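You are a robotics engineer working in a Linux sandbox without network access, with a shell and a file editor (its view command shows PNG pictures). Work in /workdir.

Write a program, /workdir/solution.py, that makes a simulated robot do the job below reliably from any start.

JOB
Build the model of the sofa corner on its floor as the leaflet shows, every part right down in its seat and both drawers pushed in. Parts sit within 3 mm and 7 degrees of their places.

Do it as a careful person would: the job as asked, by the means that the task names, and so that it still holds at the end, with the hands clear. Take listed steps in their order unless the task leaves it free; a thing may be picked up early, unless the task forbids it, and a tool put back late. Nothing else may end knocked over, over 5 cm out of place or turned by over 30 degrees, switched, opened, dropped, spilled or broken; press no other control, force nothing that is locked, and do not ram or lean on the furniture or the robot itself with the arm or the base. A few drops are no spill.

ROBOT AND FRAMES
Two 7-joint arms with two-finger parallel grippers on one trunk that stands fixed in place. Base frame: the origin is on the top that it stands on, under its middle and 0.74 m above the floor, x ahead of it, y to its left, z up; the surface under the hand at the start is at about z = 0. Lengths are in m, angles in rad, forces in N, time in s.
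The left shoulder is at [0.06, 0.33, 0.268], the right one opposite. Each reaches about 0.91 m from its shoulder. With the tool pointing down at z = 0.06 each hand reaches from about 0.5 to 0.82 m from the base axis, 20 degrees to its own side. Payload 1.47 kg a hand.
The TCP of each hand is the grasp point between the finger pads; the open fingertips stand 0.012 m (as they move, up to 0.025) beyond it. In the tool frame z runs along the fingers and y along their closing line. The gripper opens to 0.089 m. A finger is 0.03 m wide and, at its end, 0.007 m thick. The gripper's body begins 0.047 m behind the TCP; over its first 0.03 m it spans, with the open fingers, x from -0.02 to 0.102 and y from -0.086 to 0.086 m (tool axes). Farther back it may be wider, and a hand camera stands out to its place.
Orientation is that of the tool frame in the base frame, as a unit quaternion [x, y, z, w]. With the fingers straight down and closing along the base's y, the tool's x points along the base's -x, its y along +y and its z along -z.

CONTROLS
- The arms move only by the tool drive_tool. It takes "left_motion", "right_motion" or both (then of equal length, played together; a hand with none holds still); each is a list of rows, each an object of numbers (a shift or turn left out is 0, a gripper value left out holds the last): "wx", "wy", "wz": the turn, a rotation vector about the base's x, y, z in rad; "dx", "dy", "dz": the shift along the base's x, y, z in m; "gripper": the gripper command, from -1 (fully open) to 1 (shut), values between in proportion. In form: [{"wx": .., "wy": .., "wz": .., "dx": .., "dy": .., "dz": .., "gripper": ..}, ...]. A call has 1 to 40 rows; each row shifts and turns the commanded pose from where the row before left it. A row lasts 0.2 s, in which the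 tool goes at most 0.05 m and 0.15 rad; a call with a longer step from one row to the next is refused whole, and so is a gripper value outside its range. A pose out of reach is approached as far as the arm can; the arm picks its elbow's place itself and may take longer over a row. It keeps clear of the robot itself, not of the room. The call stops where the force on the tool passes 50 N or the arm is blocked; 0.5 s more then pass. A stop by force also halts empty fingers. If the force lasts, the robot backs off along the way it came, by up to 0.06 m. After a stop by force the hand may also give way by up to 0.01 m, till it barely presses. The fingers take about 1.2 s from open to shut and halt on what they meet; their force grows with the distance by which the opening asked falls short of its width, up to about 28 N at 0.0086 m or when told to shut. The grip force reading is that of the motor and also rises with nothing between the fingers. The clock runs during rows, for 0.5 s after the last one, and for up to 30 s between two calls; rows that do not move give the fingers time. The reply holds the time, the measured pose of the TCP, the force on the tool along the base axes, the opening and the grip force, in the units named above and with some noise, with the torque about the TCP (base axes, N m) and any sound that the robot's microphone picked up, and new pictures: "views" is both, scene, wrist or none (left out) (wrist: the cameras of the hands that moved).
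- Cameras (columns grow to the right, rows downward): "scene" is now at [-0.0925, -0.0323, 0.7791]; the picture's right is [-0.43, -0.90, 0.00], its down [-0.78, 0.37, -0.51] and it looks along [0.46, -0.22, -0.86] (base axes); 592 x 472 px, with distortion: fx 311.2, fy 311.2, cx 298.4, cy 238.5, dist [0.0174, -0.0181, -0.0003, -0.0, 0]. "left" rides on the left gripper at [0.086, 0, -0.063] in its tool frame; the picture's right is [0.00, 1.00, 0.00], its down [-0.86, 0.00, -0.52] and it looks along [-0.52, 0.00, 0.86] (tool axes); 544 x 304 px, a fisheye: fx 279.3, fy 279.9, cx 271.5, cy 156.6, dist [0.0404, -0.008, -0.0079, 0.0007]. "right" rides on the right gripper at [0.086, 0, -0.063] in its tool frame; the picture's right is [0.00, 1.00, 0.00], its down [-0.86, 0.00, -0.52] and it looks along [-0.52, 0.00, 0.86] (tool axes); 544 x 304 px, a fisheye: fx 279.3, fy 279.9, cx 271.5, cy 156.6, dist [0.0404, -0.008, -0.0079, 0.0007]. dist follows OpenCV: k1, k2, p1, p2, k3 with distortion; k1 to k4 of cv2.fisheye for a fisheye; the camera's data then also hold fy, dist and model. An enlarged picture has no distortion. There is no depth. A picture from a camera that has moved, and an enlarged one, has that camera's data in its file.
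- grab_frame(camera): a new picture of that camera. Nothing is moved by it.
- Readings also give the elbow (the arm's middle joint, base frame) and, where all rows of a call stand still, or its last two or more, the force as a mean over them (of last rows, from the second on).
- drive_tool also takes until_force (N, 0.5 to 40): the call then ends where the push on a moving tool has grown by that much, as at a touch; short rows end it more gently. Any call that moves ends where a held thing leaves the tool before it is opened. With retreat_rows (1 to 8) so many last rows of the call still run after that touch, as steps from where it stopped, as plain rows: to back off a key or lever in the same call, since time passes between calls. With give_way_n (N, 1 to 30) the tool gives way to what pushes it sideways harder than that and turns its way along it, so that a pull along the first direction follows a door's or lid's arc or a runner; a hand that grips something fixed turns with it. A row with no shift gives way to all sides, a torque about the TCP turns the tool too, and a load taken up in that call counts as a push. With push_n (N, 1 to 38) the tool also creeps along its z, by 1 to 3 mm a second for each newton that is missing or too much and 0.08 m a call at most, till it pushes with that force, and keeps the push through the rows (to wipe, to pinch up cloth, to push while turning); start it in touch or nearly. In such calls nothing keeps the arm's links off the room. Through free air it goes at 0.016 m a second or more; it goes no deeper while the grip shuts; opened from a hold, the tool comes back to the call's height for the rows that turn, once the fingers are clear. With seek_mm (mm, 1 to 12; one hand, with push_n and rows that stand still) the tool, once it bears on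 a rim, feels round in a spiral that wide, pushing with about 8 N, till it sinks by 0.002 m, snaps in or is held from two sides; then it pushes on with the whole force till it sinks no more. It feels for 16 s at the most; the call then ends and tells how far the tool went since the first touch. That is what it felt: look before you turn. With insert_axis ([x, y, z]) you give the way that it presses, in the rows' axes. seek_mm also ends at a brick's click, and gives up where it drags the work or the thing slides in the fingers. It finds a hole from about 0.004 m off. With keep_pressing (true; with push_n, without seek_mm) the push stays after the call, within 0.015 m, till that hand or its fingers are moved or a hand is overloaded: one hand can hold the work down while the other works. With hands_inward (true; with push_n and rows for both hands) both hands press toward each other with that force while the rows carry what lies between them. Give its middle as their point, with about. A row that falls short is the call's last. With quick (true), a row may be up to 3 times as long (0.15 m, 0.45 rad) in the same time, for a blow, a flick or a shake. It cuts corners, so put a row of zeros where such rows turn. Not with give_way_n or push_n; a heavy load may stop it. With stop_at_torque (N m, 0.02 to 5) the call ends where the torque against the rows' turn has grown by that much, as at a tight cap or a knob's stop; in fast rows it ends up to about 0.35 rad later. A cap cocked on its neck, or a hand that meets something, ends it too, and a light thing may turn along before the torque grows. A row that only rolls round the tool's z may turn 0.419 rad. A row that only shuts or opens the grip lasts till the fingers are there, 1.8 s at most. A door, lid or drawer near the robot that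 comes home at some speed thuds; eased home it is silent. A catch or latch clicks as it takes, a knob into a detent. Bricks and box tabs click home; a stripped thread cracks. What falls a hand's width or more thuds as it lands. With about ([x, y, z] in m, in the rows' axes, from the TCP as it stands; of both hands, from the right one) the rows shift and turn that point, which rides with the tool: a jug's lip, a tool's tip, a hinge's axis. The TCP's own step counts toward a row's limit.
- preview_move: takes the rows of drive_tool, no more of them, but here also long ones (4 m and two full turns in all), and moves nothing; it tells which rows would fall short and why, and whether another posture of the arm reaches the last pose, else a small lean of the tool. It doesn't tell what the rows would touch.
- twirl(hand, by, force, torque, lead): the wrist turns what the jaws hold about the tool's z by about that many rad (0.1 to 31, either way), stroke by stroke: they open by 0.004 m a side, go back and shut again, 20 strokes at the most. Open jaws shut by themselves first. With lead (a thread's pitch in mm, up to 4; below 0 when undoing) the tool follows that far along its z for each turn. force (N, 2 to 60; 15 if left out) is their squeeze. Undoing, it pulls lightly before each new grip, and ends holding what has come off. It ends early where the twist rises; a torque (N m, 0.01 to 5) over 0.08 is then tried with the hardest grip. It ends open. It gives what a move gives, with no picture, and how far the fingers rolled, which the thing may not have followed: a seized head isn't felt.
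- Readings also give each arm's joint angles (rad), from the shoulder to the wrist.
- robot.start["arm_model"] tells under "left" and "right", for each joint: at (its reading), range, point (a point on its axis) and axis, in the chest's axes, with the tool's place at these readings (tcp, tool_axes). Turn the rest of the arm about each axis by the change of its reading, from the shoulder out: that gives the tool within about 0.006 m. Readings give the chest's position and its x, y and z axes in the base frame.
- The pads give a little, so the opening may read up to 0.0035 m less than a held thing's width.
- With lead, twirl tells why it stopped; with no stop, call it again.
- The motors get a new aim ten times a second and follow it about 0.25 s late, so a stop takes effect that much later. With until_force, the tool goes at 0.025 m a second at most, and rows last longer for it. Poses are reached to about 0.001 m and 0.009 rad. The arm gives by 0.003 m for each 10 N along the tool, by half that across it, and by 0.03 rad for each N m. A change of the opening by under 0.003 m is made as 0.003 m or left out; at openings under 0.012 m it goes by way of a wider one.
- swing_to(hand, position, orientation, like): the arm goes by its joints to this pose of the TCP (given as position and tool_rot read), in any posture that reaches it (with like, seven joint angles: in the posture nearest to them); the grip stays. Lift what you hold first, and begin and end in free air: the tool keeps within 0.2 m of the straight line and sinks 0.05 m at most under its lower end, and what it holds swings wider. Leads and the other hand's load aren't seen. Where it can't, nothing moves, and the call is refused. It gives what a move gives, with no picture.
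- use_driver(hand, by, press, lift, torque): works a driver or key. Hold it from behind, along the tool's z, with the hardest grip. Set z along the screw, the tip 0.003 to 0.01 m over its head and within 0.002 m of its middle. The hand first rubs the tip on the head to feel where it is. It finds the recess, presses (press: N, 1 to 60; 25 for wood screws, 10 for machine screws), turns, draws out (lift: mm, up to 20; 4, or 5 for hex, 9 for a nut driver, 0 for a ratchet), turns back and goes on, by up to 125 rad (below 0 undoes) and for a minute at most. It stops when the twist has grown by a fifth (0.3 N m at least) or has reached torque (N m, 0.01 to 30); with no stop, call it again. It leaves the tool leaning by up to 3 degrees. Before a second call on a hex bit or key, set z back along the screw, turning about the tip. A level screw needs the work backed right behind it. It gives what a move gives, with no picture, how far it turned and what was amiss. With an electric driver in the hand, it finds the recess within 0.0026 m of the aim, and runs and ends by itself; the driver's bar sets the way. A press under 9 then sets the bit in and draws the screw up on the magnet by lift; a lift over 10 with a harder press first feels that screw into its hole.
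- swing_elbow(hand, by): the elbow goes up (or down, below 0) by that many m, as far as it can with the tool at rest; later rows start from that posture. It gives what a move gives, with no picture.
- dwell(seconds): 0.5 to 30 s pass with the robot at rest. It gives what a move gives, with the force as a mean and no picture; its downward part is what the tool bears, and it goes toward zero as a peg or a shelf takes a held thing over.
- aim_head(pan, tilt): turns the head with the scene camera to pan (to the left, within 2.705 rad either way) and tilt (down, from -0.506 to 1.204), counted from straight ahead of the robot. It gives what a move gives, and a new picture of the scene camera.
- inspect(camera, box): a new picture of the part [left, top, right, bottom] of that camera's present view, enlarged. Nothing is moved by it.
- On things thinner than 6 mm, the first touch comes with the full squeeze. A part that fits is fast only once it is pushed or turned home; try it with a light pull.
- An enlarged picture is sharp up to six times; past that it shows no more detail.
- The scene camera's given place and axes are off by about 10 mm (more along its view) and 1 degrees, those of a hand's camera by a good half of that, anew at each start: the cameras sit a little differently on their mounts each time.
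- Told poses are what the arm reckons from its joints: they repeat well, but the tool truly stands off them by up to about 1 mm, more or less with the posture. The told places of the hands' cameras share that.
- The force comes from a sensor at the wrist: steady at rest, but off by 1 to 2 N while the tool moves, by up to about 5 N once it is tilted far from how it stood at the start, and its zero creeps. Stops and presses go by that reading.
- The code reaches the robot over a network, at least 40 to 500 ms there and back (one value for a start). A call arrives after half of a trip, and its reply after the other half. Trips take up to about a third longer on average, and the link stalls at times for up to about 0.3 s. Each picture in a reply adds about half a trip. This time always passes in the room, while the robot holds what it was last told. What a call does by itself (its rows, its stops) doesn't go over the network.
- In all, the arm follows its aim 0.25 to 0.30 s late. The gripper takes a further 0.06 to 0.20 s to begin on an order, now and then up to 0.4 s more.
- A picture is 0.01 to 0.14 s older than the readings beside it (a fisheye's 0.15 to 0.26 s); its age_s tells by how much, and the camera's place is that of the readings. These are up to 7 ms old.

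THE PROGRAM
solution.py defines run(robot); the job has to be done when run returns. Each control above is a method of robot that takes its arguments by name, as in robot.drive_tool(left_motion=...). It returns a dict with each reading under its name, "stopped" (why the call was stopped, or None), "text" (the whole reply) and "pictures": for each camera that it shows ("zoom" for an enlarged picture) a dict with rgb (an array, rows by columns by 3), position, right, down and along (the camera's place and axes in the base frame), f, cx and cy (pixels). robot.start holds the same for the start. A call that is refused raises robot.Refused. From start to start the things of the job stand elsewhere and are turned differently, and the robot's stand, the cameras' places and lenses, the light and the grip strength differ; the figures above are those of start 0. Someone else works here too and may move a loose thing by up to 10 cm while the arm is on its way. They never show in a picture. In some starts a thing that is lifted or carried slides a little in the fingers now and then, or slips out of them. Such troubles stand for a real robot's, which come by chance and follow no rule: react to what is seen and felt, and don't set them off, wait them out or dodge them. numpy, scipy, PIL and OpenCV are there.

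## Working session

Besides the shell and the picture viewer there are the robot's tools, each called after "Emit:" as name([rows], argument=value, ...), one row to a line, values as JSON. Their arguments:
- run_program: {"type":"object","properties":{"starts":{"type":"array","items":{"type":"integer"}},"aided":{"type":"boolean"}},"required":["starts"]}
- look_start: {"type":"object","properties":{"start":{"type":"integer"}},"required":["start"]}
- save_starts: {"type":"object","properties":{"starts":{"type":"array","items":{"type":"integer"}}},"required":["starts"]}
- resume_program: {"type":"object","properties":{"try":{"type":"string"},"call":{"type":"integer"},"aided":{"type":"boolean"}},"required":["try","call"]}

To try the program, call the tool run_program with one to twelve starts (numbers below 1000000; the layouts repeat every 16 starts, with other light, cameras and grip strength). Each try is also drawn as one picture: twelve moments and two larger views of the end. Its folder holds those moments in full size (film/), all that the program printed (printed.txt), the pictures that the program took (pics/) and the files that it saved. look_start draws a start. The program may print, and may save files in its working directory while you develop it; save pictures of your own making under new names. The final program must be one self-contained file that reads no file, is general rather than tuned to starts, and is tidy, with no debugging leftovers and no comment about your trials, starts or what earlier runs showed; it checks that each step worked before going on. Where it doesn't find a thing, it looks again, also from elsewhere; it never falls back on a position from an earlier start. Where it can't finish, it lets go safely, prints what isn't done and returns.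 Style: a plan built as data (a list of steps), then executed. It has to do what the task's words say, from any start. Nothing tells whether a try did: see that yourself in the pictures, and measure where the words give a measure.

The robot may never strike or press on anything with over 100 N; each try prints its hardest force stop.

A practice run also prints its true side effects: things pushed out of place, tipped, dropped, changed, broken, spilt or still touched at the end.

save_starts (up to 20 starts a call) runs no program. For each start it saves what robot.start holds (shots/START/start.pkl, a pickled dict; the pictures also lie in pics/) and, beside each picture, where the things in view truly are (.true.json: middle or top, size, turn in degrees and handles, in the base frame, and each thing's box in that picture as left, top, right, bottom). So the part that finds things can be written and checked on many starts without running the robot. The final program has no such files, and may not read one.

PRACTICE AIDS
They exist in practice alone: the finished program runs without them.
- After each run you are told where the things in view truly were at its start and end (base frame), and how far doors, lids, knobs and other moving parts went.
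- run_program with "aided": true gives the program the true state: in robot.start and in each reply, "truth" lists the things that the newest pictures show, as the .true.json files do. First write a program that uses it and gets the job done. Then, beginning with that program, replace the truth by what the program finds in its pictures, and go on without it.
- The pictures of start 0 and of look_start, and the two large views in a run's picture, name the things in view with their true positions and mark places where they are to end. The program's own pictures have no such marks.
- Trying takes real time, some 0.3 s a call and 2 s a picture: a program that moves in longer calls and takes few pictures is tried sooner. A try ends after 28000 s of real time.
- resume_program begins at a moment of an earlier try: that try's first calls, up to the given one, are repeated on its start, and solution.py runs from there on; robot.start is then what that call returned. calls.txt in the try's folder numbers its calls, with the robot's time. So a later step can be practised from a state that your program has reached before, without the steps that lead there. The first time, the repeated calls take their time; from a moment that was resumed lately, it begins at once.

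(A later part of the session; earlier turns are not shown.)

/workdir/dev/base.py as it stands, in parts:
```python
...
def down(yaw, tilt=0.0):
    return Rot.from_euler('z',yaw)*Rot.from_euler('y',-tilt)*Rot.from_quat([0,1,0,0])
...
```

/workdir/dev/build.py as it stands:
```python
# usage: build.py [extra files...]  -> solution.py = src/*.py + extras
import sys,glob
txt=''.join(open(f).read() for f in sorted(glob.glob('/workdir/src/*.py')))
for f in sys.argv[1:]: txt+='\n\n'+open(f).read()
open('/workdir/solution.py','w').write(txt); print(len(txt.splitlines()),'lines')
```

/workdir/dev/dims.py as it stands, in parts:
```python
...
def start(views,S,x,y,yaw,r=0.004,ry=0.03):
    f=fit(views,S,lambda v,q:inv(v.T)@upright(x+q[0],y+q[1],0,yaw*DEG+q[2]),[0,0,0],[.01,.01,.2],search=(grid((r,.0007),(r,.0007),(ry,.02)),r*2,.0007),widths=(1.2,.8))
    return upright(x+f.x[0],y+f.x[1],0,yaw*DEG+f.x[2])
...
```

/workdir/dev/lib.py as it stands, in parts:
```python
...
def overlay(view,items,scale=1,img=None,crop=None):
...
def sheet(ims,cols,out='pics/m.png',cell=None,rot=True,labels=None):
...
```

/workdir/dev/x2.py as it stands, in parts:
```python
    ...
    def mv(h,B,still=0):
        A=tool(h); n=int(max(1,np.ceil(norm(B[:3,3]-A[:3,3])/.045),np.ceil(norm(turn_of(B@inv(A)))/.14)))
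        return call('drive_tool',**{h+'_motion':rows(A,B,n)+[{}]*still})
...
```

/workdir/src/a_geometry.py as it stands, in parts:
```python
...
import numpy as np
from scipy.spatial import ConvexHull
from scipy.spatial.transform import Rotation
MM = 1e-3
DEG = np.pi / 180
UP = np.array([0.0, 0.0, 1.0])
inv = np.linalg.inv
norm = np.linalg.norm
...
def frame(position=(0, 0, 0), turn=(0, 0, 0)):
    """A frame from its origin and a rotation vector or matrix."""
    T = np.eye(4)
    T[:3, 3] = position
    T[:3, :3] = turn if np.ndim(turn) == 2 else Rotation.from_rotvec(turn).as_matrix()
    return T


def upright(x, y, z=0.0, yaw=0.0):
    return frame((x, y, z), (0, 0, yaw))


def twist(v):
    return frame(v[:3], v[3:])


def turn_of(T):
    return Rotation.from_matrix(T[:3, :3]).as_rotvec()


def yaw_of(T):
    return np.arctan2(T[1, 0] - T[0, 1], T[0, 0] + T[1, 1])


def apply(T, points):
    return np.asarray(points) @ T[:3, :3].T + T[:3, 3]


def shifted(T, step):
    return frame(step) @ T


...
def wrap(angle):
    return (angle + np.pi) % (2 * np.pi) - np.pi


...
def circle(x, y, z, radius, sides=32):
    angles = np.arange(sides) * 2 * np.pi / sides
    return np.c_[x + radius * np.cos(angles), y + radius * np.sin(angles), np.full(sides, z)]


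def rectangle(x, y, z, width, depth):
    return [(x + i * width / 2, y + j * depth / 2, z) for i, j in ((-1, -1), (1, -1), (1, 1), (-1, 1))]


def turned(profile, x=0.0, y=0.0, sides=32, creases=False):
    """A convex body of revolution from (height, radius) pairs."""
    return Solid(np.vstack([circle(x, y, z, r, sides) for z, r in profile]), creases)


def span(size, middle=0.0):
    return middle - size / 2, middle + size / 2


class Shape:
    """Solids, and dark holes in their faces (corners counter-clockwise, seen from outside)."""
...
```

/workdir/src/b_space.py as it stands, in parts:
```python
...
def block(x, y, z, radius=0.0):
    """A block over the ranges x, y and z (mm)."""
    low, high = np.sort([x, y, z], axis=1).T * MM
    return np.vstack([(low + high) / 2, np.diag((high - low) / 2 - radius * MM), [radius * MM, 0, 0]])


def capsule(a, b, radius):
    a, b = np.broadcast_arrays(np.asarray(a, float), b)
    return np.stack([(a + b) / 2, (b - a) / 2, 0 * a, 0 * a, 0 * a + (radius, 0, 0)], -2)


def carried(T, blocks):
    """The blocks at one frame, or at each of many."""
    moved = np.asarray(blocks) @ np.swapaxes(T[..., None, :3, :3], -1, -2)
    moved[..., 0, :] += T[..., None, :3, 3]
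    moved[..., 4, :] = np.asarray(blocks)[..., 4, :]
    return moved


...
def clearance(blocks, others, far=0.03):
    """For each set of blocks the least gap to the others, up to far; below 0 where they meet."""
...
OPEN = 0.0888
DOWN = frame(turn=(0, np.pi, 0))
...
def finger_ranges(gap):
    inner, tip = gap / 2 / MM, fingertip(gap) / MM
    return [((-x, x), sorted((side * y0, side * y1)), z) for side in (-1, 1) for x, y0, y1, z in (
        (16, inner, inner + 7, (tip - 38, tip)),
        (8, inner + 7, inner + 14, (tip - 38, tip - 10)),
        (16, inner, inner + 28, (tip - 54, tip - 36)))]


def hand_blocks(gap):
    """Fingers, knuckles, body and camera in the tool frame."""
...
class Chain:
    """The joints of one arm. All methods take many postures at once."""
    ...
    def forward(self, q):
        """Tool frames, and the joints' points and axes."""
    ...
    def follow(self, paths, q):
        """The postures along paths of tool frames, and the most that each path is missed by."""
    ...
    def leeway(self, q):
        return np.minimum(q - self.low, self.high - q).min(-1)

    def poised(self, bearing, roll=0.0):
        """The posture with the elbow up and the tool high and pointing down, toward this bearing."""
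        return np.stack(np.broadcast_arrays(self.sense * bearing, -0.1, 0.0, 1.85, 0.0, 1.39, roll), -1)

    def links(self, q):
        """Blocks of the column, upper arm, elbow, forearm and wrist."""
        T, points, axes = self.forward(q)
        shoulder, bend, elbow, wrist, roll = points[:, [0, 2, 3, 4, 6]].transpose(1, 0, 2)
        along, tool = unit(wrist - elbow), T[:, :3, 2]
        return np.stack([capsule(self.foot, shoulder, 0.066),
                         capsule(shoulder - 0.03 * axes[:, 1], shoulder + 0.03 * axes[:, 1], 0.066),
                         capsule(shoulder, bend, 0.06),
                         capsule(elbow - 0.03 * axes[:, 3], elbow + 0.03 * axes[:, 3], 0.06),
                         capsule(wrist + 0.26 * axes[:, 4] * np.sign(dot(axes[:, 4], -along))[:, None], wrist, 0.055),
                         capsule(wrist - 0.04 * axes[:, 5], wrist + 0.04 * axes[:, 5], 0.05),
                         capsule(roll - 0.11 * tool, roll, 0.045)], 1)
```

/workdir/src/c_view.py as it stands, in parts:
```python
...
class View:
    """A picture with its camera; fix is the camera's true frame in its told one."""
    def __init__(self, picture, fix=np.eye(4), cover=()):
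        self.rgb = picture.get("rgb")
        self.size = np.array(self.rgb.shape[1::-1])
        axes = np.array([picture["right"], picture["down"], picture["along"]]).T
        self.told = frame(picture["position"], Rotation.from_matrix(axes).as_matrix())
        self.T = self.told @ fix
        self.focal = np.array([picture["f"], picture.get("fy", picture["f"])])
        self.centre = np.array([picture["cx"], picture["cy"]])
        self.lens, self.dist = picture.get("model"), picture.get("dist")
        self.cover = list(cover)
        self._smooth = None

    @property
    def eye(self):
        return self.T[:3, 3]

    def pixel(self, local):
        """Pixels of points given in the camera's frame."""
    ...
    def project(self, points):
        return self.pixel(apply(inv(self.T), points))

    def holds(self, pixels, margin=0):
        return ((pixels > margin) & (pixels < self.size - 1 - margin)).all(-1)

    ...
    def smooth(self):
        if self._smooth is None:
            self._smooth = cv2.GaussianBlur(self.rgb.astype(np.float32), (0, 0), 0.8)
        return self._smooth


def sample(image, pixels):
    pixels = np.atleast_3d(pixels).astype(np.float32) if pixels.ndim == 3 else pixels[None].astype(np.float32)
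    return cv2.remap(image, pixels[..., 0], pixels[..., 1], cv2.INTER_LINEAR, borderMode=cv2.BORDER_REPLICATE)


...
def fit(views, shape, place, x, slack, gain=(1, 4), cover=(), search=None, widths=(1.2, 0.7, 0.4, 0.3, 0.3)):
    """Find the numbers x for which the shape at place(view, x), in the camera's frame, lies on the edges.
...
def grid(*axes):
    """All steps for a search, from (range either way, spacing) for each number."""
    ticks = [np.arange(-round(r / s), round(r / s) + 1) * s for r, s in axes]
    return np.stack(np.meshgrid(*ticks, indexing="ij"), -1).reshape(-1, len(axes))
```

View /workdir/pics/m.png

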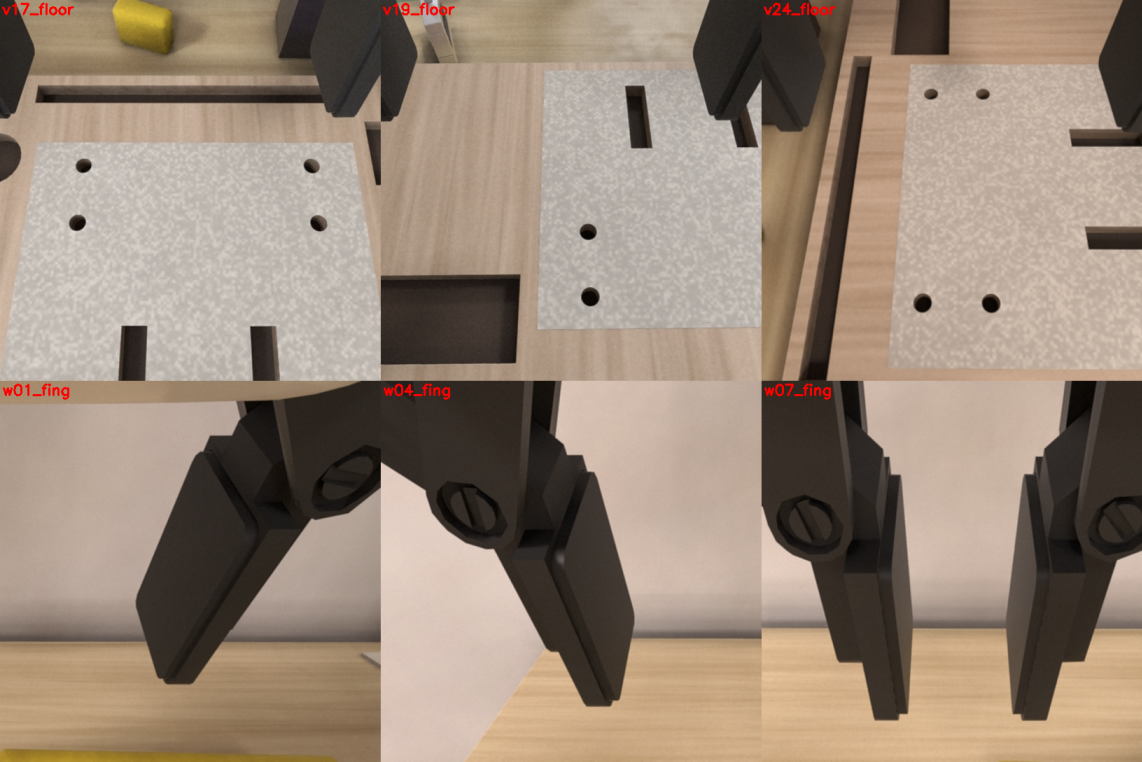

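```bash
cd /workdir && python - <<'E'
exec(open('/workdir/dev/lib.py').read())
np.set_printoptions(precision=2)
s=pickle.load(open('shots/4/start.pkl','rb')); chest=frame(s['chest position'],np.array(s['chest axes']).T)
ch={h:Chain(s['arm_model'][h],chest) for h in('left','right')}
N=frame((.086,0,-.063),(-0.4263,-0.4263,1.5288))
for f in sorted(glob.glob('runs/008_start4/v*.pkl'))+sorted(glob.glob('runs/007_start4/v*.pkl'))[::3]:
    d=pickle.load(open(f,'rb')); T=frame(d['p'],Rotation.from_quat(d['q']).as_matrix()); C=View(d['full']).told; P=T@N
    F=ch[d['hand']].forward(np.array(d['j']))[0][0]
    print(d['hand'][0],T[:3,3],round(yaw_of(T@DOWN)/DEG),'cam-tool',(C-P)[:3,3]*1e3,turn_of(C@inv(P))*1e3,'fk-tool',(F-T)[:3,3]*1e3)
E
```

```text
r [0.34 0.09 0.14] 0 cam-tool [ 0.18 -0.08  0.2 ] [-0.4  -0.82 -0.08] fk-tool [ 0.34 -0.33  0.72]
r [0.34 0.08 0.14] 90 cam-tool [ 0.08 -0.15 -0.2 ] [ 1.17 -2.56 -0.42] fk-tool [-0.49  0.39  0.01]
r [0.31 0.   0.14] 180 cam-tool [ 0.48 -0.3   0.39] [-0.07 -1.81 -0.99] fk-tool [-0.43 -0.54 -0.28]
r [0.21 0.05 0.13] 45 cam-tool [ 0.79 -0.25 -0.23] [-1.53 -1.17  0.28] fk-tool [ 0.07  0.01 -0.31]
r [0.23 0.11 0.14] 135 cam-tool [ 0.66 -0.19  0.14] [ 0.51 -1.84  1.62] fk-tool [-0.36 -0.11 -0.1 ]
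r [ 0.31 -0.02  0.13] 20 cam-tool [ 0.33 -0.2   0.1 ] [-0.25 -1.44  1.42] fk-tool [ 0.27 -0.71 -0.27]
l [0.34 0.09 0.14] 0 cam-tool [-0.56  0.5   0.25] [-1.02 -0.5  -0.2 ] fk-tool [ 0.1   0.33 -0.39]
l [0.34 0.1  0.14] -90 cam-tool [-0.3   0.45  0.02] [ 0.45 -0.39 -0.04] fk-tool [ 0.22 -0.49  0.01]
l [0.31 0.   0.14] -180 cam-tool [-0.42  0.4   0.19] [-1.34 -2.66  0.06] fk-tool [-0.    0.44 -0.44]
l [0.22 0.12 0.13] -45 cam-tool [-0.63  0.59  0.26] [ 1.22 -1.26  1.38] fk-tool [ 0.08  0.33 -0.2 ]
l [0.23 0.07 0.14] -135 cam-tool [-0.46  0.38  0.15] [ 0.69 -1.03  0.76] fk-tool [-0.15 -0.24 -0.22]
l [0.31 0.02 0.13] -20 cam-tool [-0.31  0.64  0.15] [-0.21 -0.87 -0.89] fk-tool [ 0.4  -0.26  0.16]
r [0.31 0.05 0.2 ] 0 cam-tool [0.04 0.04 0.24] [ 1.92 -0.94  0.54] fk-tool [ 0.02 -0.17  0.14]
r [ 0.25 -0.    0.18] 45 cam-tool [ 0.33 -0.27  0.36] [-1.15 -0.43  0.75] fk-tool [ 0.08 -0.85 -0.12]
r [ 0.16 -0.08  0.14] 60 cam-tool [ 0.56 -0.32  0.13] [ 1.15 -1.98  0.1 ] fk-tool [ 0.3  -0.11 -0.31]
r [ 0.14 -0.21  0.25] 0 cam-tool [ 0.26 -0.19 -0.57] [-0.71 -1.75  1.17] fk-tool [-0.14 -0.24 -0.01]
r [ 0.29 -0.45  0.11] 0 cam-tool [ 0.31  0.02 -0.07] [-0.01 -1.85 -1.31] fk-tool [-0.08 -0.22  0.25]
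r [ 0.45 -0.08  0.14] 60 cam-tool [ 0.28 -0.31 -0.  ] [-0.1  -2.18  0.32] fk-tool [-0.06 -0.2   0.05]
r [ 0.3  -0.3   0.15] 0 cam-tool [ 0.21 -0.1  -0.07] [ 0.64 -0.45  1.07] fk-tool [ 0.16 -0.02  0.09]
r [ 0.37 -0.31  0.26] 0 cam-tool [ 0.23 -0.38 -0.11] [ 1.19 -0.4   0.36] fk-tool [ 0.15 -0.55  0.64]
l [0.43 0.31 0.13] -90 cam-tool [-0.29  0.69  0.28] [ 0.7  -1.17  1.32] fk-tool [ 0.65 -0.13  0.67]
l [0.33 0.4  0.11] -103 cam-tool [-0.23  0.4  -0.17] [ 0.79 -0.8  -0.18] fk-tool [ 0.05  0.07 -0.12]
l [0.49 0.17 0.11] -110 cam-tool [-0.68  0.43 -0.08] [ 1.75 -2.72 -0.8 ] fk-tool [-0.6  -0.27 -0.69]
l [0.51 0.4  0.12] 88 cam-tool [-0.75  0.14  0.03] [-1.47 -2.04 -2.  ] fk-tool [-0.15  0.09 -0.24]
l [0.3  0.05 0.2 ] -90 cam-tool [-0.48  0.82 -0.28] [ 0.88 -1.98 -0.49] fk-tool [-0.25 -0.05 -0.36]
```

```bash
cd /workdir
cat > src/d_parts.py <<'E'


# ---------------------------------------------------------------------------
# The kit (mm). Each part has its origin in the middle of its underside,
# x to the right and y to the back as it stands in the model.
# ---------------------------------------------------------------------------

X, Y, Z = range(3)
BOTH = (-1, 1)
ROUND = 0


@dataclass(eq=False)
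class Kind:
    name: str
    shape: Shape
    grips: tuple = ()       # (closing axis, x, y and z range of what the pads can bear on)
    turns: int = 1          # in how many ways it can be turned on the spot and look the same
    lowest: float = 2.0     # how near to its underside the fingertips may come in its seat
    gain: tuple = (1, 4)    # weight of shade and of tint in its edges

    def __post_init__(self):
        self.blocks = np.array([block(*np.c_[s.corners.min(0), s.corners.max(0)] / MM) for s in self.shape.solids])
        self.bulk = block(*np.c_[self.shape.low, self.shape.high] / MM)[None]


@dataclass(eq=False)
class Thing:
    kind: Kind
    pose: np.ndarray

    @property
    def middle(self):
        return apply(self.pose, self.kind.shape.middle)

    @property
    def corners(self):
        return apply(self.pose, self.kind.shape.corners)


def cushion(name, width, depth, height, axes, **more):
    sizes = (width, depth, height)
    flat = [span(size - 6, middle) for size, middle in zip(sizes, (0, 0, height / 2))]
    whole = [span(width), span(depth), (0, height)]
    grips = [(axis, *flat[:axis], whole[axis], *flat[axis + 1:]) for axis in axes]
    return Kind(name, Shape([box(*whole, rounded=4)]), grips, **more)


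def pin(x, y, foot, top, radius=3.0):
    return turned([(foot, radius), (top - 2, radius), (top, radius - 1.3)], x, y, 16)


BASE_PINS = [(s * x, y) for s in BOTH for x, y in ((14.7, -8.2), (50.7, -8.2), (75.2, -19.2), (75.2, 2.8), (55, 21.2))]

FLOOR = Kind("floor", Shape(
    [box((-150, 209), (-141, 80), (0, 30))],
    [circle(66 * i, 17 * j, 30, 4.45, 16) for i in BOTH for j in BOTH]
    + [rectangle(32 * i, -94, 30, 12.65, 48.6) for i in BOTH]
    + [rectangle(0, 66, 30, 200.9, 12.75), rectangle(152, 26, 30, 100.8, 40.7), circle(-120, 22, 30, 16.3)],
    outlined=False))
LEG = Kind("leg", Shape([turned([(0, 3.2), (1, 4.15), (10.6, 4.15)]), turned([(10.6, 4.4), (21.5, 6.5), (32.4, 6.5)]),
                         pin(0, 0, 32.4, 39, 3.5)]),
           [(X, span(13), span(4), (21.5, 32.4))], ROUND, lowest=14)
BASE = Kind("base", Shape([box(span(167.8), span(57.8), (0, 16), rounded=3)] + [pin(x, y, 16, 23.8) for x, y in BASE_PINS]),
            [(Y, span(162), span(57.8), (2.5, 13.5))])
PAD = cushion("pad", 63.8, 40.8, 13.9, (X, Y), turns=2)
BACK = cushion("back", 167.8, 14.7, 50, (Y, Z), lowest=18)
ARMREST = cushion("armrest", 16.9, 40.8, 32.2, (X, Y, Z), turns=2, lowest=16)
TRESTLE = Kind("trestle", Shape([box(span(12), span(48), (0, 12.5)), box(span(12), span(48), (34, 41.4)), pin(0, 0, 41.4, 50)]
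                                + [box(span(12), span(4.9, 21.55 * s), (12.5, 34)) for s in BOTH]),
               [(Y, span(12), span(48), (0, 41.4)), (X, span(12), span(48), (34, 41.4))], 2, lowest=16)
TOP = Kind("table top", Shape([box(span(103.7), span(53.6), (0, 8.5))]),
           [(Y, span(103.7), span(53.6), (0, 8.5))], 2, lowest=1)
STAND = Kind("lamp stand", Shape([turned([(0, 16), (11.5, 16)], creases=True), turned([(82, 5.9), (100, 5.9)], creases=True),
                                  pin(0, 0, 100, 112)]),
             [(X, span(11.8), span(4), (82, 100))], ROUND)
SHADE = Kind("lampshade", Shape([turned([(0, 18), (27, 17.1)], creases=True)]),
             [(X, span(35.5), span(4), (0, 27))], ROUND)
SIDEBOARD = Kind("sideboard", Shape([box(span(100.2), span(40), (0, 77.5))], [circle(26.5, 0, 77.5, 7.5)]),
                 [(Y, span(100), span(40), (0, 77.5)), (Z, span(100), span(40), (0, 77.5))], lowest=14)
VASE = Kind("vase", Shape([turned([(0, 6.7), (8.2, 6.7)]), turned([(8.2, 7), (13.6, 9.5), (23.8, 9.5), (30.5, 4.7)]),
                           turned([(30.5, 4.7), (36.8, 5.85)], creases=True)]),
            [(X, span(19), span(4), (13.6, 23.8))], ROUND, lowest=11)
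DRAWER = Kind("drawer", Shape([box(span(42.8), (-11, 24), (0, 19.7)), box(span(12), (-24, -11), (4.5, 15.3))]),
              [(X, span(12), (-24, -11), (4.5, 15.3)), (X, span(42.8), (-11, 24), (0, 19.7))], lowest=-4)
WINDOW = Kind("window", Shape([box(span(200), span(12), (0, 139))]),
              [(Y, span(200), span(12), (0, 139))], 2)
E
python - <<'E'
import re
s=open('/workdir/src/c_view.py').read()
s=s.replace('''        self.cover = list(cover)
        self._smooth = None
''','''        self.cover = list(cover)
        self.bounds = np.array([(0, 0), self.size - 1], float)
        self._smooth = None
''').replace('''        return ((pixels > margin) & (pixels < self.size - 1 - margin)).all(-1)''','''        return ((pixels > self.bounds[0] + margin) & (pixels < self.bounds[1] - margin)).all(-1)''')
open('/workdir/src/c_view.py','w').write(s)
E
cat > src/e_robot.py <<'E'


# ---------------------------------------------------------------------------
# The robot: arms, cameras and head
# ---------------------------------------------------------------------------

ROW_KEYS = ("dx", "dy", "dz", "wx", "wy", "wz")
CAMERA_PLACE = (0.086, 0.0, -0.063)
PARK_BEARING = 1.4
TRUNK = [block((-120, 70), (-55, 55), (-30, 130), 25), capsule((0, 0, 0.1), (-0.16, 0, 0.75), 0.06)]


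class Trouble(Exception):
    """Something went otherwise than planned."""


def step_between(a, b):
    return np.r_[b[:3, 3] - a[:3, 3], turn_of(b @ inv(a))]


def stepped(T, step):
    return frame(T[:3, 3] + step[:3], Rotation.from_rotvec(step[3:]).as_matrix() @ T[:3, :3])


def as_rows(frames):
    return [dict(zip(ROW_KEYS, map(float, step_between(a, b)))) for a, b in zip(frames, frames[1:])]


def paced(frames, pace):
    """Frames along the same way, spaced so that no row is longer than pace."""
    steps = np.array([step_between(a, b) for a, b in zip(frames, frames[1:])])
    rows = np.maximum(norm(steps[:, :3], axis=1) / pace, norm(steps[:, 3:], axis=1) / 0.13)
    marks = np.r_[0, np.cumsum(rows + 1e-9)]
    places = np.interp(np.linspace(0, marks[-1], int(np.ceil(marks[-1])) + 1), marks, np.arange(len(marks)))
    index = np.minimum(places.astype(int), len(steps) - 1)
    return [stepped(frames[i], (place - i) * steps[i]) for i, place in zip(index, places)]


def box_around(view, pixel, width, height):
    """A box of pixels about this one that lies within the picture."""
    half = np.minimum(np.array([width, height]) / 2, view.size / 2)
    middle = np.clip(pixel, half, view.size - half)
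    return [int(round(v)) for v in (*(middle - half), *(middle + half))]


class Arm:
    """One arm with its hand and camera. aim is the tool frame that it was last told."""

    def __init__(self, rig, name):
        start = rig.robot.start
        self.rig, self.name = rig, name
        self.chain = Chain(start["arm_model"][name], frame(start["chest position"], np.array(start["chest axes"]).T))
        self.parking = self.chain.poised(np.sign(self.chain.foot[1]) * PARK_BEARING)
        self.parked = False
        self.aim = self.tool
        self.lens = View(start["pictures"][name])
        self.mount = frame(CAMERA_PLACE, (inv(self.tool) @ self.lens.told)[:3, :3])
        self.fix = np.eye(4)
        self.offsets = []

    def read(self, key):
        return self.rig.reading[f"{self.name}_{key}"]

    @property
    def tool(self):
        return frame(self.read("position"), Rotation.from_quat(self.read("tool_rot")).as_matrix())

    @property
    def q(self):
        return np.array(self.read("joint angles"))

    @property
    def gap(self):
        return self.read("finger_gap")

    @property
    def force(self):
        return np.array(self.read("ft_force"))

    def play(self, rows, **options):
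        """Run rows; returns why they were stopped, if they were."""
        self.parked = False
        stopped = self.rig.call("drive_tool", **{f"{self.name}_motion": rows}, **options)["stopped"]
        for row in rows:
            self.aim = stepped(self.aim, np.array([row.get(key, 0.0) for key in ROW_KEYS]))
        lag = step_between(self.aim, self.tool)
        astray = stopped or "push_n" in options or norm(lag[:3]) > 3 * MM or norm(lag[3:]) > 0.03
        self.aim = stepped(self.aim, lag * (1.0 if astray else 0.2))
        return stopped

    def drive(self, *stretches, pace=0.045, rest=1, grip=None, **options):
        """Go along stretches of tool frames, with a halt between them; returns why it stopped short, if it did."""
        rows, at = [], self.aim
        for stretch in stretches:
            frames = paced([at, *np.reshape(stretch, (-1, 4, 4))], pace)
            if np.abs(frames[-1] - at).max() > 1e-4:
                rows += [{}] * bool(rows) + as_rows(frames)
            at = frames[-1]
        rows += [{}] * max(rest, not rows)
        if grip is not None:
            rows[0] = {**rows[0], "gripper": float(np.clip(1 - 2 * grip / OPEN, -1, 1))}
        for first in range(0, len(rows), 40):
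            stopped = self.play(rows[first:first + 40], **options)
            if stopped:
                return stopped
        return None

    def set_gap(self, gap):
        self.play([{"gripper": float(np.clip(1 - 2 * gap / OPEN, -1, 1))}])

    def can_follow(self, frames):
        """Whether the robot itself finds this way open."""
        reply = self.rig.call("preview_move", **{f"{self.name}_motion": as_rows([self.aim, *frames])})
        return "fall short" not in reply["text"]

    def swing(self, posture):
        T = self.chain.forward(posture)[0][0]
        try:
            reply = self.rig.call("swing_to", hand=self.name, position=T[:3, 3].tolist(), like=posture.tolist(),
                                  orientation=Rotation.from_matrix(T[:3, :3]).as_quat().tolist())
        except self.rig.robot.Refused as refusal:
            raise Trouble(f"the {self.name} arm can't swing: {refusal}")
        self.aim, self.parked = self.tool, False
        if reply["stopped"]:
            raise Trouble(f"the {self.name} arm was stopped: {reply['stopped']}")

    def camera(self, tool):
        return tool @ self.mount @ self.fix

    def picture(self, middle, radius):
        """An enlarged picture from the hand that takes in a ball about this point."""
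        local = apply(inv(self.camera(self.tool)), middle)
        width = np.clip(2 * self.lens.focal[0] * radius / norm(local), self.lens.size[0] / 6, self.lens.size[0] / 1.5)
        box = box_around(self.lens, self.lens.pixel(local), width, 40)
        picture = self.rig.call("inspect", camera=self.name, box=box)["pictures"]["zoom"]
        self.offsets.append(picture["position"] - apply(self.tool, CAMERA_PLACE))
        view = View({**picture, "position": picture["position"] - np.mean(self.offsets, 0)}, self.fix)
        view.tool = view.told @ inv(self.mount)
        view.cover = [(Shape([box_with_margin(r) for r in finger_ranges(self.gap)]), view.tool)]
        view.bounds[:, 1] = np.clip(view.centre[1] + 0.78 * view.focal[1] * np.array(BOTH), 0, view.size[1] - 1)
        return view


def box_with_margin(ranges):
    x, y, z = np.array(ranges, float)
    return box(x + (-1, 1), y + (-0.3, 0.3), z + (-1, 0))


class Rig:
    """The robot and its newest readings."""

    def __init__(self, robot):
        self.robot, self.reading = robot, robot.start
        self.arms = [Arm(self, "left"), Arm(self, "right")]
        self.head = View(robot.start["pictures"]["scene"])
        self.head_fix = np.eye(4)

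    def call(self, control, **arguments):
        reply = getattr(self.robot, control)(**arguments)
        if "left_position" in reply:
            self.reading = reply
        return reply

    def other(self, arm):
        return self.arms[arm is self.arms[0]]

    def turn_head(self, pan, tilt):
        self.head = View(self.call("aim_head", pan=pan, tilt=tilt)["pictures"]["scene"], self.head_fix)
        return self.head

    def picture(self, middle, zoom):
        """An enlarged picture from the head."""
        box = box_around(self.head, self.head.project(middle), *self.head.size / zoom)
        return View(self.call("inspect", camera="scene", box=box)["pictures"]["zoom"], self.head_fix)
E
cat > src/f_sight.py <<'E'


# ---------------------------------------------------------------------------
# Finding the floor, and setting the cameras right by it
# ---------------------------------------------------------------------------

FLOOR_TOP = FLOOR.shape.high[2]


def plan_view(view, image, low, high, z, cell):
    """The picture as seen from straight above, rows along x and columns along y; and where it is known."""
    x, y = np.meshgrid(np.arange(low[0], high[0], cell), np.arange(low[1], high[1], cell), indexing="ij")
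    local = apply(inv(view.T), np.stack([x, y, np.full_like(x, z)], -1))
    pixels = view.pixel(local)
    return sample(image, pixels), view.holds(pixels) & (local[..., 2] > 0)


def spot_floor(view, middle, reach, yaws):
    """The pose at which the pattern of the floor's dark holes fits the picture best."""
    cell, half = 3 * MM, 85
    low = np.array(middle[:2]) - reach - half * cell
    grey, known = plan_view(view, view.smooth.mean(2), low, 2 * np.array(middle[:2]) - low, FLOOR_TOP, cell)
    around = cv2.morphologyEx(grey, cv2.MORPH_CLOSE, np.ones((21, 21)))
    dark = (np.clip(1.3 - 1.5 * grey / (around + 1), 0, 0.8) * known).astype(np.float32)
    starts = FLOOR.shape.edges[:, 0]
    rings = np.split(starts, np.flatnonzero(norm(starts[1:] - FLOOR.shape.edges[:-1, 1], axis=1) > 0) + 1)
    best = (-np.inf, None)
    for yaw in yaws:
        pattern = np.zeros((2 * half + 1, 2 * half + 1), np.float32)
        for ring in rings:
            corners = apply(upright(0, 0, 0, yaw), ring)[:, 1::-1] / cell + half
            cv2.fillConvexPoly(pattern, np.round(corners * 8).astype(np.int32), 1.0, shift=3)
        pattern = cv2.GaussianBlur(pattern, (0, 0), 1.0) - cv2.GaussianBlur(pattern, (0, 0), 5.0)
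        _, score, _, (column, row) = cv2.minMaxLoc(cv2.matchTemplate(dark, pattern, cv2.TM_CCORR))
        if score > best[0]:
            best = score, upright(*(low + (np.array([row, column]) + half) * cell), 0, yaw)
    return best[1]


def fit_freely(view, shape, pose, slack, widths, cover=()):
    """Fit all six freedoms of a pose in one view; returns the pose and the fit."""
    found = fit([view], shape, lambda v, x: inv(v.T) @ pose @ twist(x), np.zeros(6), slack, cover=cover, widths=widths)
    return pose @ twist(found.x), found


def sight_floor(view, guess, reach, turn):
    """The floor's pose in a view of a camera that may still be off by a centimetre, and the fit."""
    pose = spot_floor(view, guess[:3, 3], reach, yaw_of(guess) + grid((turn, 2 * DEG))[:, 0])
    for widths in ((4, 3, 2, 1.5), (1.2, 0.8, 0.6, 0.5)):
        pose, found = fit_freely(view, FLOOR.shape, pose, [0.02] * 3 + [0.04] * 3, widths)
    return pose, found


def solve_fix(sightings, floor, slack):
    """From (told camera, floor in the camera's frame) pairs: the camera's fix, the floor, and the misfit of each."""
    marks = np.array(rectangle(20, -20, 30, 240, 160)) * MM

    def misfits(x):
        true = apply(floor @ upright(x[6], x[7], 0, x[8]), marks)
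        return np.array([apply(told @ twist(x[:6]) @ local, marks) - true for told, local in sightings])

    x = least_squares(lambda x: np.r_[misfits(x).ravel() / (0.3 * MM), x / slack], np.zeros(9), loss="soft_l1", x_scale=MM).x
    return twist(x[:6]), floor @ upright(x[6], x[7], 0, x[8]), norm(misfits(x), axis=2).mean(1)
E
sed -i 's/^from scipy.spatial import ConvexHull/from scipy.optimize import least_squares\nfrom scipy.spatial import ConvexHull/' src/a_geometry.py
cat > dev/t11.py <<'E'
exec(open('/workdir/dev/lib.py').read())
ims=[]
for n in range(16):
    s=pickle.load(open(f'shots/{n}/start.pkl','rb')); v=View(s['pictures']['scene']); t=time.time()
    P=spot_floor(v,(0.33,0),np.array([0.25,0.55]),np.arange(0,360,3)*DEG); t1=time.time()
    P,f=sight_floor(v,P,0.02,4*DEG)
    print(n,P[:3,3],round(yaw_of(P)/DEG,1),round(f.match,2),round(t1-t,2),round(time.time()-t1,2))
    ims.append(overlay(v,[(FLOOR.shape,P)],2,crop=10))
sheet(ims,6,cell=200,rot=False)
E
rm -f pics/m.png; python dev/t11.py
```

```text
0 [ 0.35 -0.24  0.01] -90.5 0.99 0.58 0.04
1 [ 0.35 -0.23  0.01] -90.2 0.99 0.54 0.04
2 [ 0.35 -0.22 -0.02] -89.7 0.99 0.54 0.04
3 [ 0.34 -0.02  0.01] -89.6 0.99 0.58 0.04
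4 [0.34 0.08 0.  ] -88.9 0.99 0.56 0.04
5 [ 0.3  -0.25 -0.01] -89.9 0.85 0.55 0.04
6 [ 0.35 -0.22 -0.01] -88.6 0.99 0.57 0.04
7 [ 0.36 -0.02  0.01] -90.1 0.99 0.56 0.05
8 [ 0.35 -0.23 -0.  ] -90.3 0.99 0.57 0.04
9 [ 0.34 -0.21 -0.  ] -89.7 0.98 0.55 0.04
10 [ 0.36 -0.23  0.01] -90.3 0.98 0.45 0.03
11 [ 0.34 -0.21 -0.01] -90.2 0.99 0.46 0.03
12 [ 0.35  0.06 -0.02] -89.5 0.99 0.43 0.03
13 [ 0.35 -0.11  0.01] -89.6 0.99 0.44 0.03
14 [ 0.34 -0.22 -0.01] -90.4 0.99 0.51 0.03
15 [ 0.33 -0.12 -0.01] -89.3 0.99 0.4 0.03
```

View /workdir/pics/m.png

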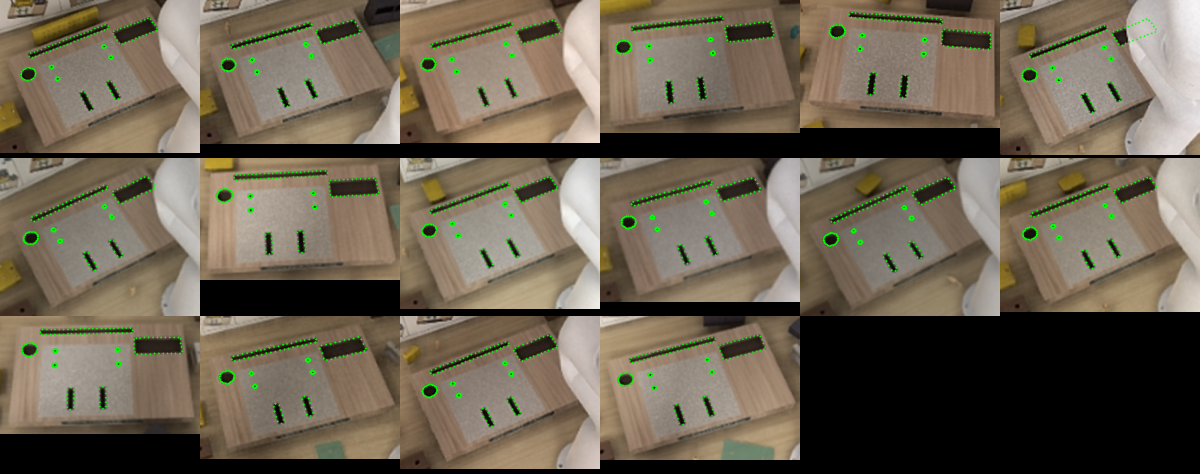

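```bash
cd /workdir && cat > src/g_moves.py <<'E'


# ---------------------------------------------------------------------------
# What stands on the table, and the arms' ways through it
# ---------------------------------------------------------------------------

TABLE = block((-500, 1500), (-1500, 1500), (-100, 0))
UPWARD, ACROSS, DOWNWARD = slice(0, 7), slice(6, 31), slice(30, 37)


def pointing_down(position, yaw, tilt=0.0):
    """A tool frame whose camera looks toward yaw; tilt raises its view."""
    return upright(*position, yaw) @ frame(turn=(0, -tilt, 0)) @ DOWN


def raised(T, height):
    return shifted(T, (0, 0, height))


def ways(foot, start, goal):
    """Paths from one tool frame to another, cheapest first: up, round the arm's foot at one height, and down."""
    along = np.r_[np.zeros(6), np.linspace(0, 1, 25), np.ones(6)]
    ends = np.array([start[:3, 3], goal[:3, 3]]) - foot
    bearing = np.interp(along, (0, 1), np.arctan2(ends[:, 1], ends[:, 0]))
    radius = np.interp(along, (0, 1), norm(ends[:, :2], axis=1))
    short = yaw_of(goal @ inv(start))
    options = []
    for turn in (short, short - np.copysign(2 * np.pi, short)):
        rest = turn_of(upright(0, 0, 0, -turn) @ goal @ inv(start))
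        turns = Rotation.from_rotvec(np.outer(along, turn * UP)) * Rotation.from_rotvec(np.outer(along, rest))
        path = np.tile(np.eye(4), (len(along), 1, 1))
        path[:, :3, :3] = turns.as_matrix() @ start[:3, :3]
        for rise, bulge in itertools.product((0, 0.025, 0.05, 0.09, 0.14, 0.21), (0, 0.08, -0.08)):
            level = ends[:, 2].max() + rise
            r = radius + bulge * np.sqrt(np.abs(np.sin(np.pi * along)))
            z = np.interp(np.arange(len(along)), (0, 6, 30, 36), (ends[0, 2], level, level, ends[1, 2]))
            path[:, :3, 3] = foot + np.c_[r * np.cos(bearing), r * np.sin(bearing), z]
            options.append((rise + 0.6 * abs(bulge) + 0.04 * abs(turn), path.copy()))
    return np.array([path for _, path in sorted(options, key=lambda option: option[0])])


class Room:
    """The things known to be on the table, and the blocks of what is only to be kept clear of."""

    def __init__(self):
        self.things, self.fixtures = [], [TABLE]

    def blocks(self, without=()):
        return [*self.fixtures, *(b for t in self.things if t not in without for b in carried(t.pose, t.kind.blocks))]

    def cover(self, without=()):
        return [(t.kind.shape, t.pose) for t in self.things if t not in without]


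class Mover:
    """Plans and makes the arms' moves. One arm works while the other is parked."""

    def __init__(self, rig, room):
        self.rig, self.room = rig, room

    def obstacles(self, arm, without=()):
        other = self.rig.other(arm)
        parked = np.vstack([other.chain.links(other.parking)[0],
                            carried(other.chain.forward(other.parking)[0][0], hand_blocks(OPEN))])
        parked[:, 4, 0] += 0.03
        column = capsule(arm.chain.foot, arm.chain.points[0], 0.078)
        return [*self.room.blocks(without), *TRUNK, *parked, column]

    def arm_room(self, arm, q, obstacles):
        """The least of the links' clearance and of the joints' leeway (0.1 rad counting as 0.01 m)."""
        flat = q.reshape(-1, 7)
        links = clearance(arm.chain.links(flat)[:, 3:], obstacles) - 0.004
        return np.minimum(links, 0.1 * (arm.chain.leeway(flat) - 0.03)).reshape(q.shape[:-1])

    def routes(self, arm, start, q, goal, gap=OPEN, load=None):
        """The open paths to a tool frame with their last postures. load is a thing and its pose in the tool frame."""
        obstacles = self.obstacles(arm, load[:1] if load else ())
        paths = ways(arm.chain.foot, start, goal)
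        need = np.full(paths.shape[1], 1 * MM)
        need[ACROSS] = 12 * MM
        room = clearance(carried(paths, hand_blocks(gap)), obstacles) - need
        room[:, :6] -= np.minimum(room[:, :1] - 1 * MM, 0)
        if load:
            cargo = carried(paths[:, 6:] @ load[1], load[0].kind.bulk)
            room[:, 6:] = np.minimum(room[:, 6:], clearance(cargo, obstacles) - need[6:])
        paths = paths[room.min(1) >= 0]
        if not len(paths):
            return []
        postures, miss = arm.chain.follow(paths, q)
        room = self.arm_room(arm, postures, obstacles)
        good = (miss < 1 * MM) & (room[:, -1] >= 0) & (room.min(1) >= np.minimum(room[:, 0] - 2 * MM, 0))
        return list(zip(paths[good], postures[good, -1]))

    def go(self, arm, goal, load=None):
        """Bring the tool to a frame; False if there is no way."""
        self.park(self.rig.other(arm))
        gap = arm.gap if load else OPEN
        for path, _ in self.routes(arm, arm.aim, arm.q, goal, gap, load)[:6]:
            if arm.can_follow(path[1:]):
                stopped = arm.drive(path[UPWARD], path[ACROSS], path[DOWNWARD], rest=2, pace=0.03 if load else 0.045,
                                    grip=None if load else OPEN)
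                if stopped:
                    raise Trouble(f"the {arm.name} arm was stopped: {stopped}")
                return True
        return False

    def poise(self, arm):
        """Bring the empty hand up high and the elbow over it."""
        where = arm.tool[:3, 3] - arm.chain.foot
        bearing = np.clip(np.arctan2(where[1], where[0]), -PARK_BEARING, PARK_BEARING)
        posture = arm.chain.poised(bearing, np.clip(arm.q[6], -2.5, 2.5))
        high = arm.chain.forward(posture)[0][0]
        if where[2] < high[2, 3] - 0.01:
            steps = [path for path, _ in self.routes(arm, arm.aim, arm.q, high, arm.gap)[:3] if arm.can_follow(path[1:])]
            if steps and norm(where[:2]) < 0.3:
                arm.drive(steps[0][UPWARD], steps[0][ACROSS], steps[0][DOWNWARD])
            else:
                arm.drive(raised(arm.aim, high[2, 3] - where[2]))
        return posture

    def straighten(self, arm):
        """Undo the roll that the elbow takes on over many moves."""
        if np.abs(arm.q[[2, 4]]).max() > 0.6:
            arm.swing(self.poise(arm))

    def park(self, arm):
        if not arm.parked:
            self.poise(arm)
            arm.swing(arm.parking)
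            arm.parked = True
E
cat > dev/x3.py <<'E'
import pickle,time
class Rec:
    def __init__(s,robot): s.r=robot; s.start=robot.start; s.Refused=robot.Refused; s.last=None
    def __getattr__(s,n):
        def f(**k):
            s.last=getattr(s.r,n)(**k); return s.last
        return f
def run(robot):
    rec=Rec(robot); rig=Rig(rec); room=Room(); mv=Mover(rig,room); out=dict(scene=[],hand=[],truth={})
    def note():
        for t in rec.last.get('truth',[]): out['truth'][t['name'],tuple(t['centre'])]=t
    for a in rig.arms: mv.park(a)
    for pan in (0.55,-0.65,0.0):
        v=rig.turn_head(pan,1.04); out['scene'].append(v); note()
        for p in {0.55:[(.2,.45),(.47,.45)],-0.65:[(.2,-.4),(.47,-.4),(.2,-.72),(.47,-.72)],0.0:[(.2,.12),(.47,.12),(.2,-.14),(.47,-.14)]}[pan]:
            out['scene'].append(rig.picture((*p,0),3)); note()
    F=spot_floor(v,(0.33,0),np.array([0.25,0.55]),np.arange(0,360,3)*DEG); F=upright(F[0,3],F[1,3],0,yaw_of(F))
    room.things.append(Thing(FLOOR,F))
    room.fixtures+= [block((430,800),(-1500,1500),(0,150)),block((560,800),(-1500,1500),(0,270))]
    for a in rig.arms:
        side=np.sign(a.chain.foot[1]); sg=[]
        for b in (1.0,0.1,-0.9):
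            T=a.chain.forward(a.chain.poised(side*b))[0][0]; T=pointing_down(T[:3,3],side*b+np.pi,-0.1)
            if mv.go(a,T):
                v=a.picture(apply(a.camera(a.tool),(0,0,.4)),1); v.hand=a.name; out['hand'].append(v); note()
            else: print('no view',a.name,b)
        for k,(x,y,z) in enumerate([(-30,-30,220),(0,-30,120),(60,-20,220),(30,-30,120),(60,-40,130)]):
            T=pointing_down(apply(F,np.array((x,y,z))*MM),side*(-2.6+k*1.3))
            if not mv.go(a,T): print('no cal',a.name,k); continue
            v=a.picture(apply(a.camera(a.tool),(0,0,.4)),1); P,f=sight_floor(v,F,0.04,4*DEG); sg.append((v.told,inv(v.T)@P)); v.hand=a.name; out.setdefault('cal',[]).append(v)
            if k==0: F=upright(P[0,3],P[1,3],0,yaw_of(P))
        a.fix,F,res=solve_fix(sg,F,np.array([.01]*3+[.015]*3+[.03,.03,.05]))
        print(a.name,(np.r_[a.fix[:3,3],turn_of(a.fix)]*1e3).round(1),(F[:2,3]*1e3).round(1),round(yaw_of(F)/DEG,2),(res*1e3).round(2),(np.mean(a.offsets,0)*1e3).round(2),a.q.round(1))
        out[a.name]=(a.fix,F)
    for k in('scene','hand','cal'): out[k]=[{n:x for n,x in v.__dict__.items() if n not in('cover','_smooth')} for v in out[k]]
    pickle.dump(out,open('survey.pkl','wb'))
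E
python dev/build.py dev/x3.py
```

```text
998 lines
```

Emit:
run_program(starts=[0], aided=true)

```text
start 0: the program ran to its end; ended at 78 s after 66 calls; force stops 0; side effects: none; picture: runs/013_start0/film.png
truly, at the start (base frame, m): model sofa leg middle [0.103, -0.178, 0.02], turned -41.0 degrees; model sofa leg middle [0.363, -0.011, 0.02], turned -155.0 degrees; model sofa leg middle [0.365, 0.296, 0.02], turned -65.0 degrees; model sofa leg middle [0.581, 0.06, 0.02], turned -95.0 degrees; model sofa base middle [0.294, 0.036, 0.012], turned -88.0 degrees; model seat pad middle [0.435, 0.094, 0.007], turned -94.0 degrees; model armrest middle [0.161, 0.176, 0.016], turned -69.0 degrees; model seat pad middle [0.44, 0.01, 0.007], turned -35.0 degrees; model armrest middle [0.265, 0.18, 0.016], turned -81.0 degrees; model sofa back middle [0.452, -0.23, 0.025], turned -90.0 degrees; model table trestle middle [0.134, -0.47, 0.025], turned -86.0 degrees; model table trestle middle [0.209, -0.496, 0.025], turned -58.0 degrees; model table top middle [0.13, -0.715, 0.005], turned -74.0 degrees; model lamp stand middle [0.374, -0.65, 0.056], turned 41.0 degrees; model lampshade middle [0.143, -0.549, 0.014], turned 105.0 degrees; model sideboard middle [0.328, -0.55, 0.039], turned 128.0 degrees
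truly, at the end (base frame, m): model sofa leg middle [0.103, -0.178, 0.02], turned -41.0 degrees; model sofa leg middle [0.363, -0.011, 0.02], turned -155.0 degrees; model sofa leg middle [0.365, 0.296, 0.02], turned -65.0 degrees; model sofa leg middle [0.581, 0.06, 0.02], turned -95.0 degrees; model sofa base middle [0.294, 0.036, 0.012], turned -88.0 degrees; model seat pad middle [0.435, 0.094, 0.007], turned -94.0 degrees; model armrest middle [0.161, 0.176, 0.016], turned -69.0 degrees; model seat pad middle [0.44, 0.01, 0.007], turned -35.0 degrees; model armrest middle [0.265, 0.18, 0.016], turned -81.0 degrees; model sofa back middle [0.452, -0.23, 0.025], turned -90.0 degrees; model table trestle middle [0.134, -0.47, 0.025], turned -86.0 degrees; model table trestle middle [0.209, -0.496, 0.025], turned -58.0 degrees; model table top middle [0.13, -0.715, 0.005], turned -74.0 degrees; model lamp stand middle [0.374, -0.65, 0.056], turned 41.0 degrees; model sideboard middle [0.328, -0.55, 0.039], turned 128.0 degrees; model drawer middle [0.627, -0.586, 0.01], turned 102.0 degrees
no cal left 1
no cal left 4
left [-1.4  1.8 -1.  -3.6  7.   5. ] [ 340.3 -219.8] -90.39 [0.3  0.15 0.18] [-0.53 -0.14 -0.12] [-1.5 -0.8  2.4  1.4  0.6  1.1 -1. ]
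no cal right 1
right [ 5.7 -6.  -3.2  4.7 -3.1  1.5] [ 339.7 -219.7] -89.95 [0.37 0.17 0.28 0.46] [ 0.38  0.73 -0.13] [-0.2 -0.8  0.5  2.9  0.4  1.  -0.6]
```

```bash
cd /workdir && python - <<'E'
s=open('src/g_moves.py').read()
s=s[:s.index("    def poise(self, arm):")]+'''    def rise(self, arm):
        """Bring the empty hand up to where it can swing."""
        high = arm.chain.forward(arm.chain.above(arm.aim))[0][0]
        climb = high[2, 3] - arm.aim[2, 3]
        if climb < 0.02:
            return
        if norm((arm.aim[:3, 3] - arm.chain.foot)[:2]) > 0.3 and arm.can_follow([raised(arm.aim, climb)]):
            arm.drive(raised(arm.aim, climb), rest=0)
        elif not self.go(arm, high):
            arm.drive(raised(shifted(arm.aim, -0.06 * arm.aim[:3, 2]), 0.08), rest=0)

    def visit(self, arm, goal):
        """Bring the empty hand to a tool frame from a fresh posture above it."""
        self.park(self.rig.other(arm))
        self.rise(arm)
        arm.swing(arm.chain.above(goal))
        return self.go(arm, goal)

    def park(self, arm):
        if not arm.parked:
            self.rise(arm)
            arm.swing(arm.parking)
            arm.parked = True
'''
open('src/g_moves.py','w').write(s)
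s=open('src/b_space.py').read()
s=s.replace('''    def links(self, q):''','''    def above(self, tools):
        """The poised posture with the bearing and the yaw of a tool frame, or of each of many."""
        where = tools[..., :3, 3] - self.foot
        bearing = np.arctan2(where[..., 1], where[..., 0])
        yaw = np.arctan2(tools[..., 1, 0] + tools[..., 0, 1], tools[..., 0, 0] - tools[..., 1, 1])
        bearing = np.clip(bearing, -1.5, 1.5)
        return self.poised(bearing, np.clip(self.sense * wrap(bearing - yaw), -2.9, 2.9))

    def links(self, q):''')
open('src/b_space.py','w').write(s)
s=open('dev/x3.py').read()
s=s.replace("if mv.go(a,T):","if mv.visit(a,T):").replace("if not mv.go(a,T): print('no cal'","if not (mv.go if k else mv.visit)(a,T): print('no cal'").replace("block((430,800)","block((455,800)")
open('dev/x3.py','w').write(s)
E
python - <<'E'
exec(open('/workdir/dev/lib.py').read())
s=pickle.load(open('/workdir/shots/4/start.pkl','rb')); chest=frame(s['chest position'],np.array(s['chest axes']).T)
for h in('left','right'):
    c=Chain(s['arm_model'][h],chest)
    for yaw in(0.3,2,-2):
        T=pointing_down((.4,0,.1),yaw); q=c.above(T); print(h,q,yaw_of(c.forward(q)[0][0]@DOWN))
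E
python dev/build.py dev/x3.py
```

```text
left [ 0.77 -0.1   0.    1.85  0.    1.39 -2.07] 0.30006513442888416
left [ 0.77 -0.1   0.    1.85  0.    1.39 -0.37] 2.0000651334940867
left [ 0.77 -0.1   0.    1.85  0.    1.39  1.91] -1.9999348662169627
right [ 0.77 -0.1   0.    1.85  0.    1.39 -2.67] 0.29995561817043775
right [ 0.77 -0.1   0.    1.85  0.    1.39  1.91] 1.9999556178961277
right [ 0.77 -0.1   0.    1.85  0.    1.39 -0.37] -2.000044382750546
1005 lines
```

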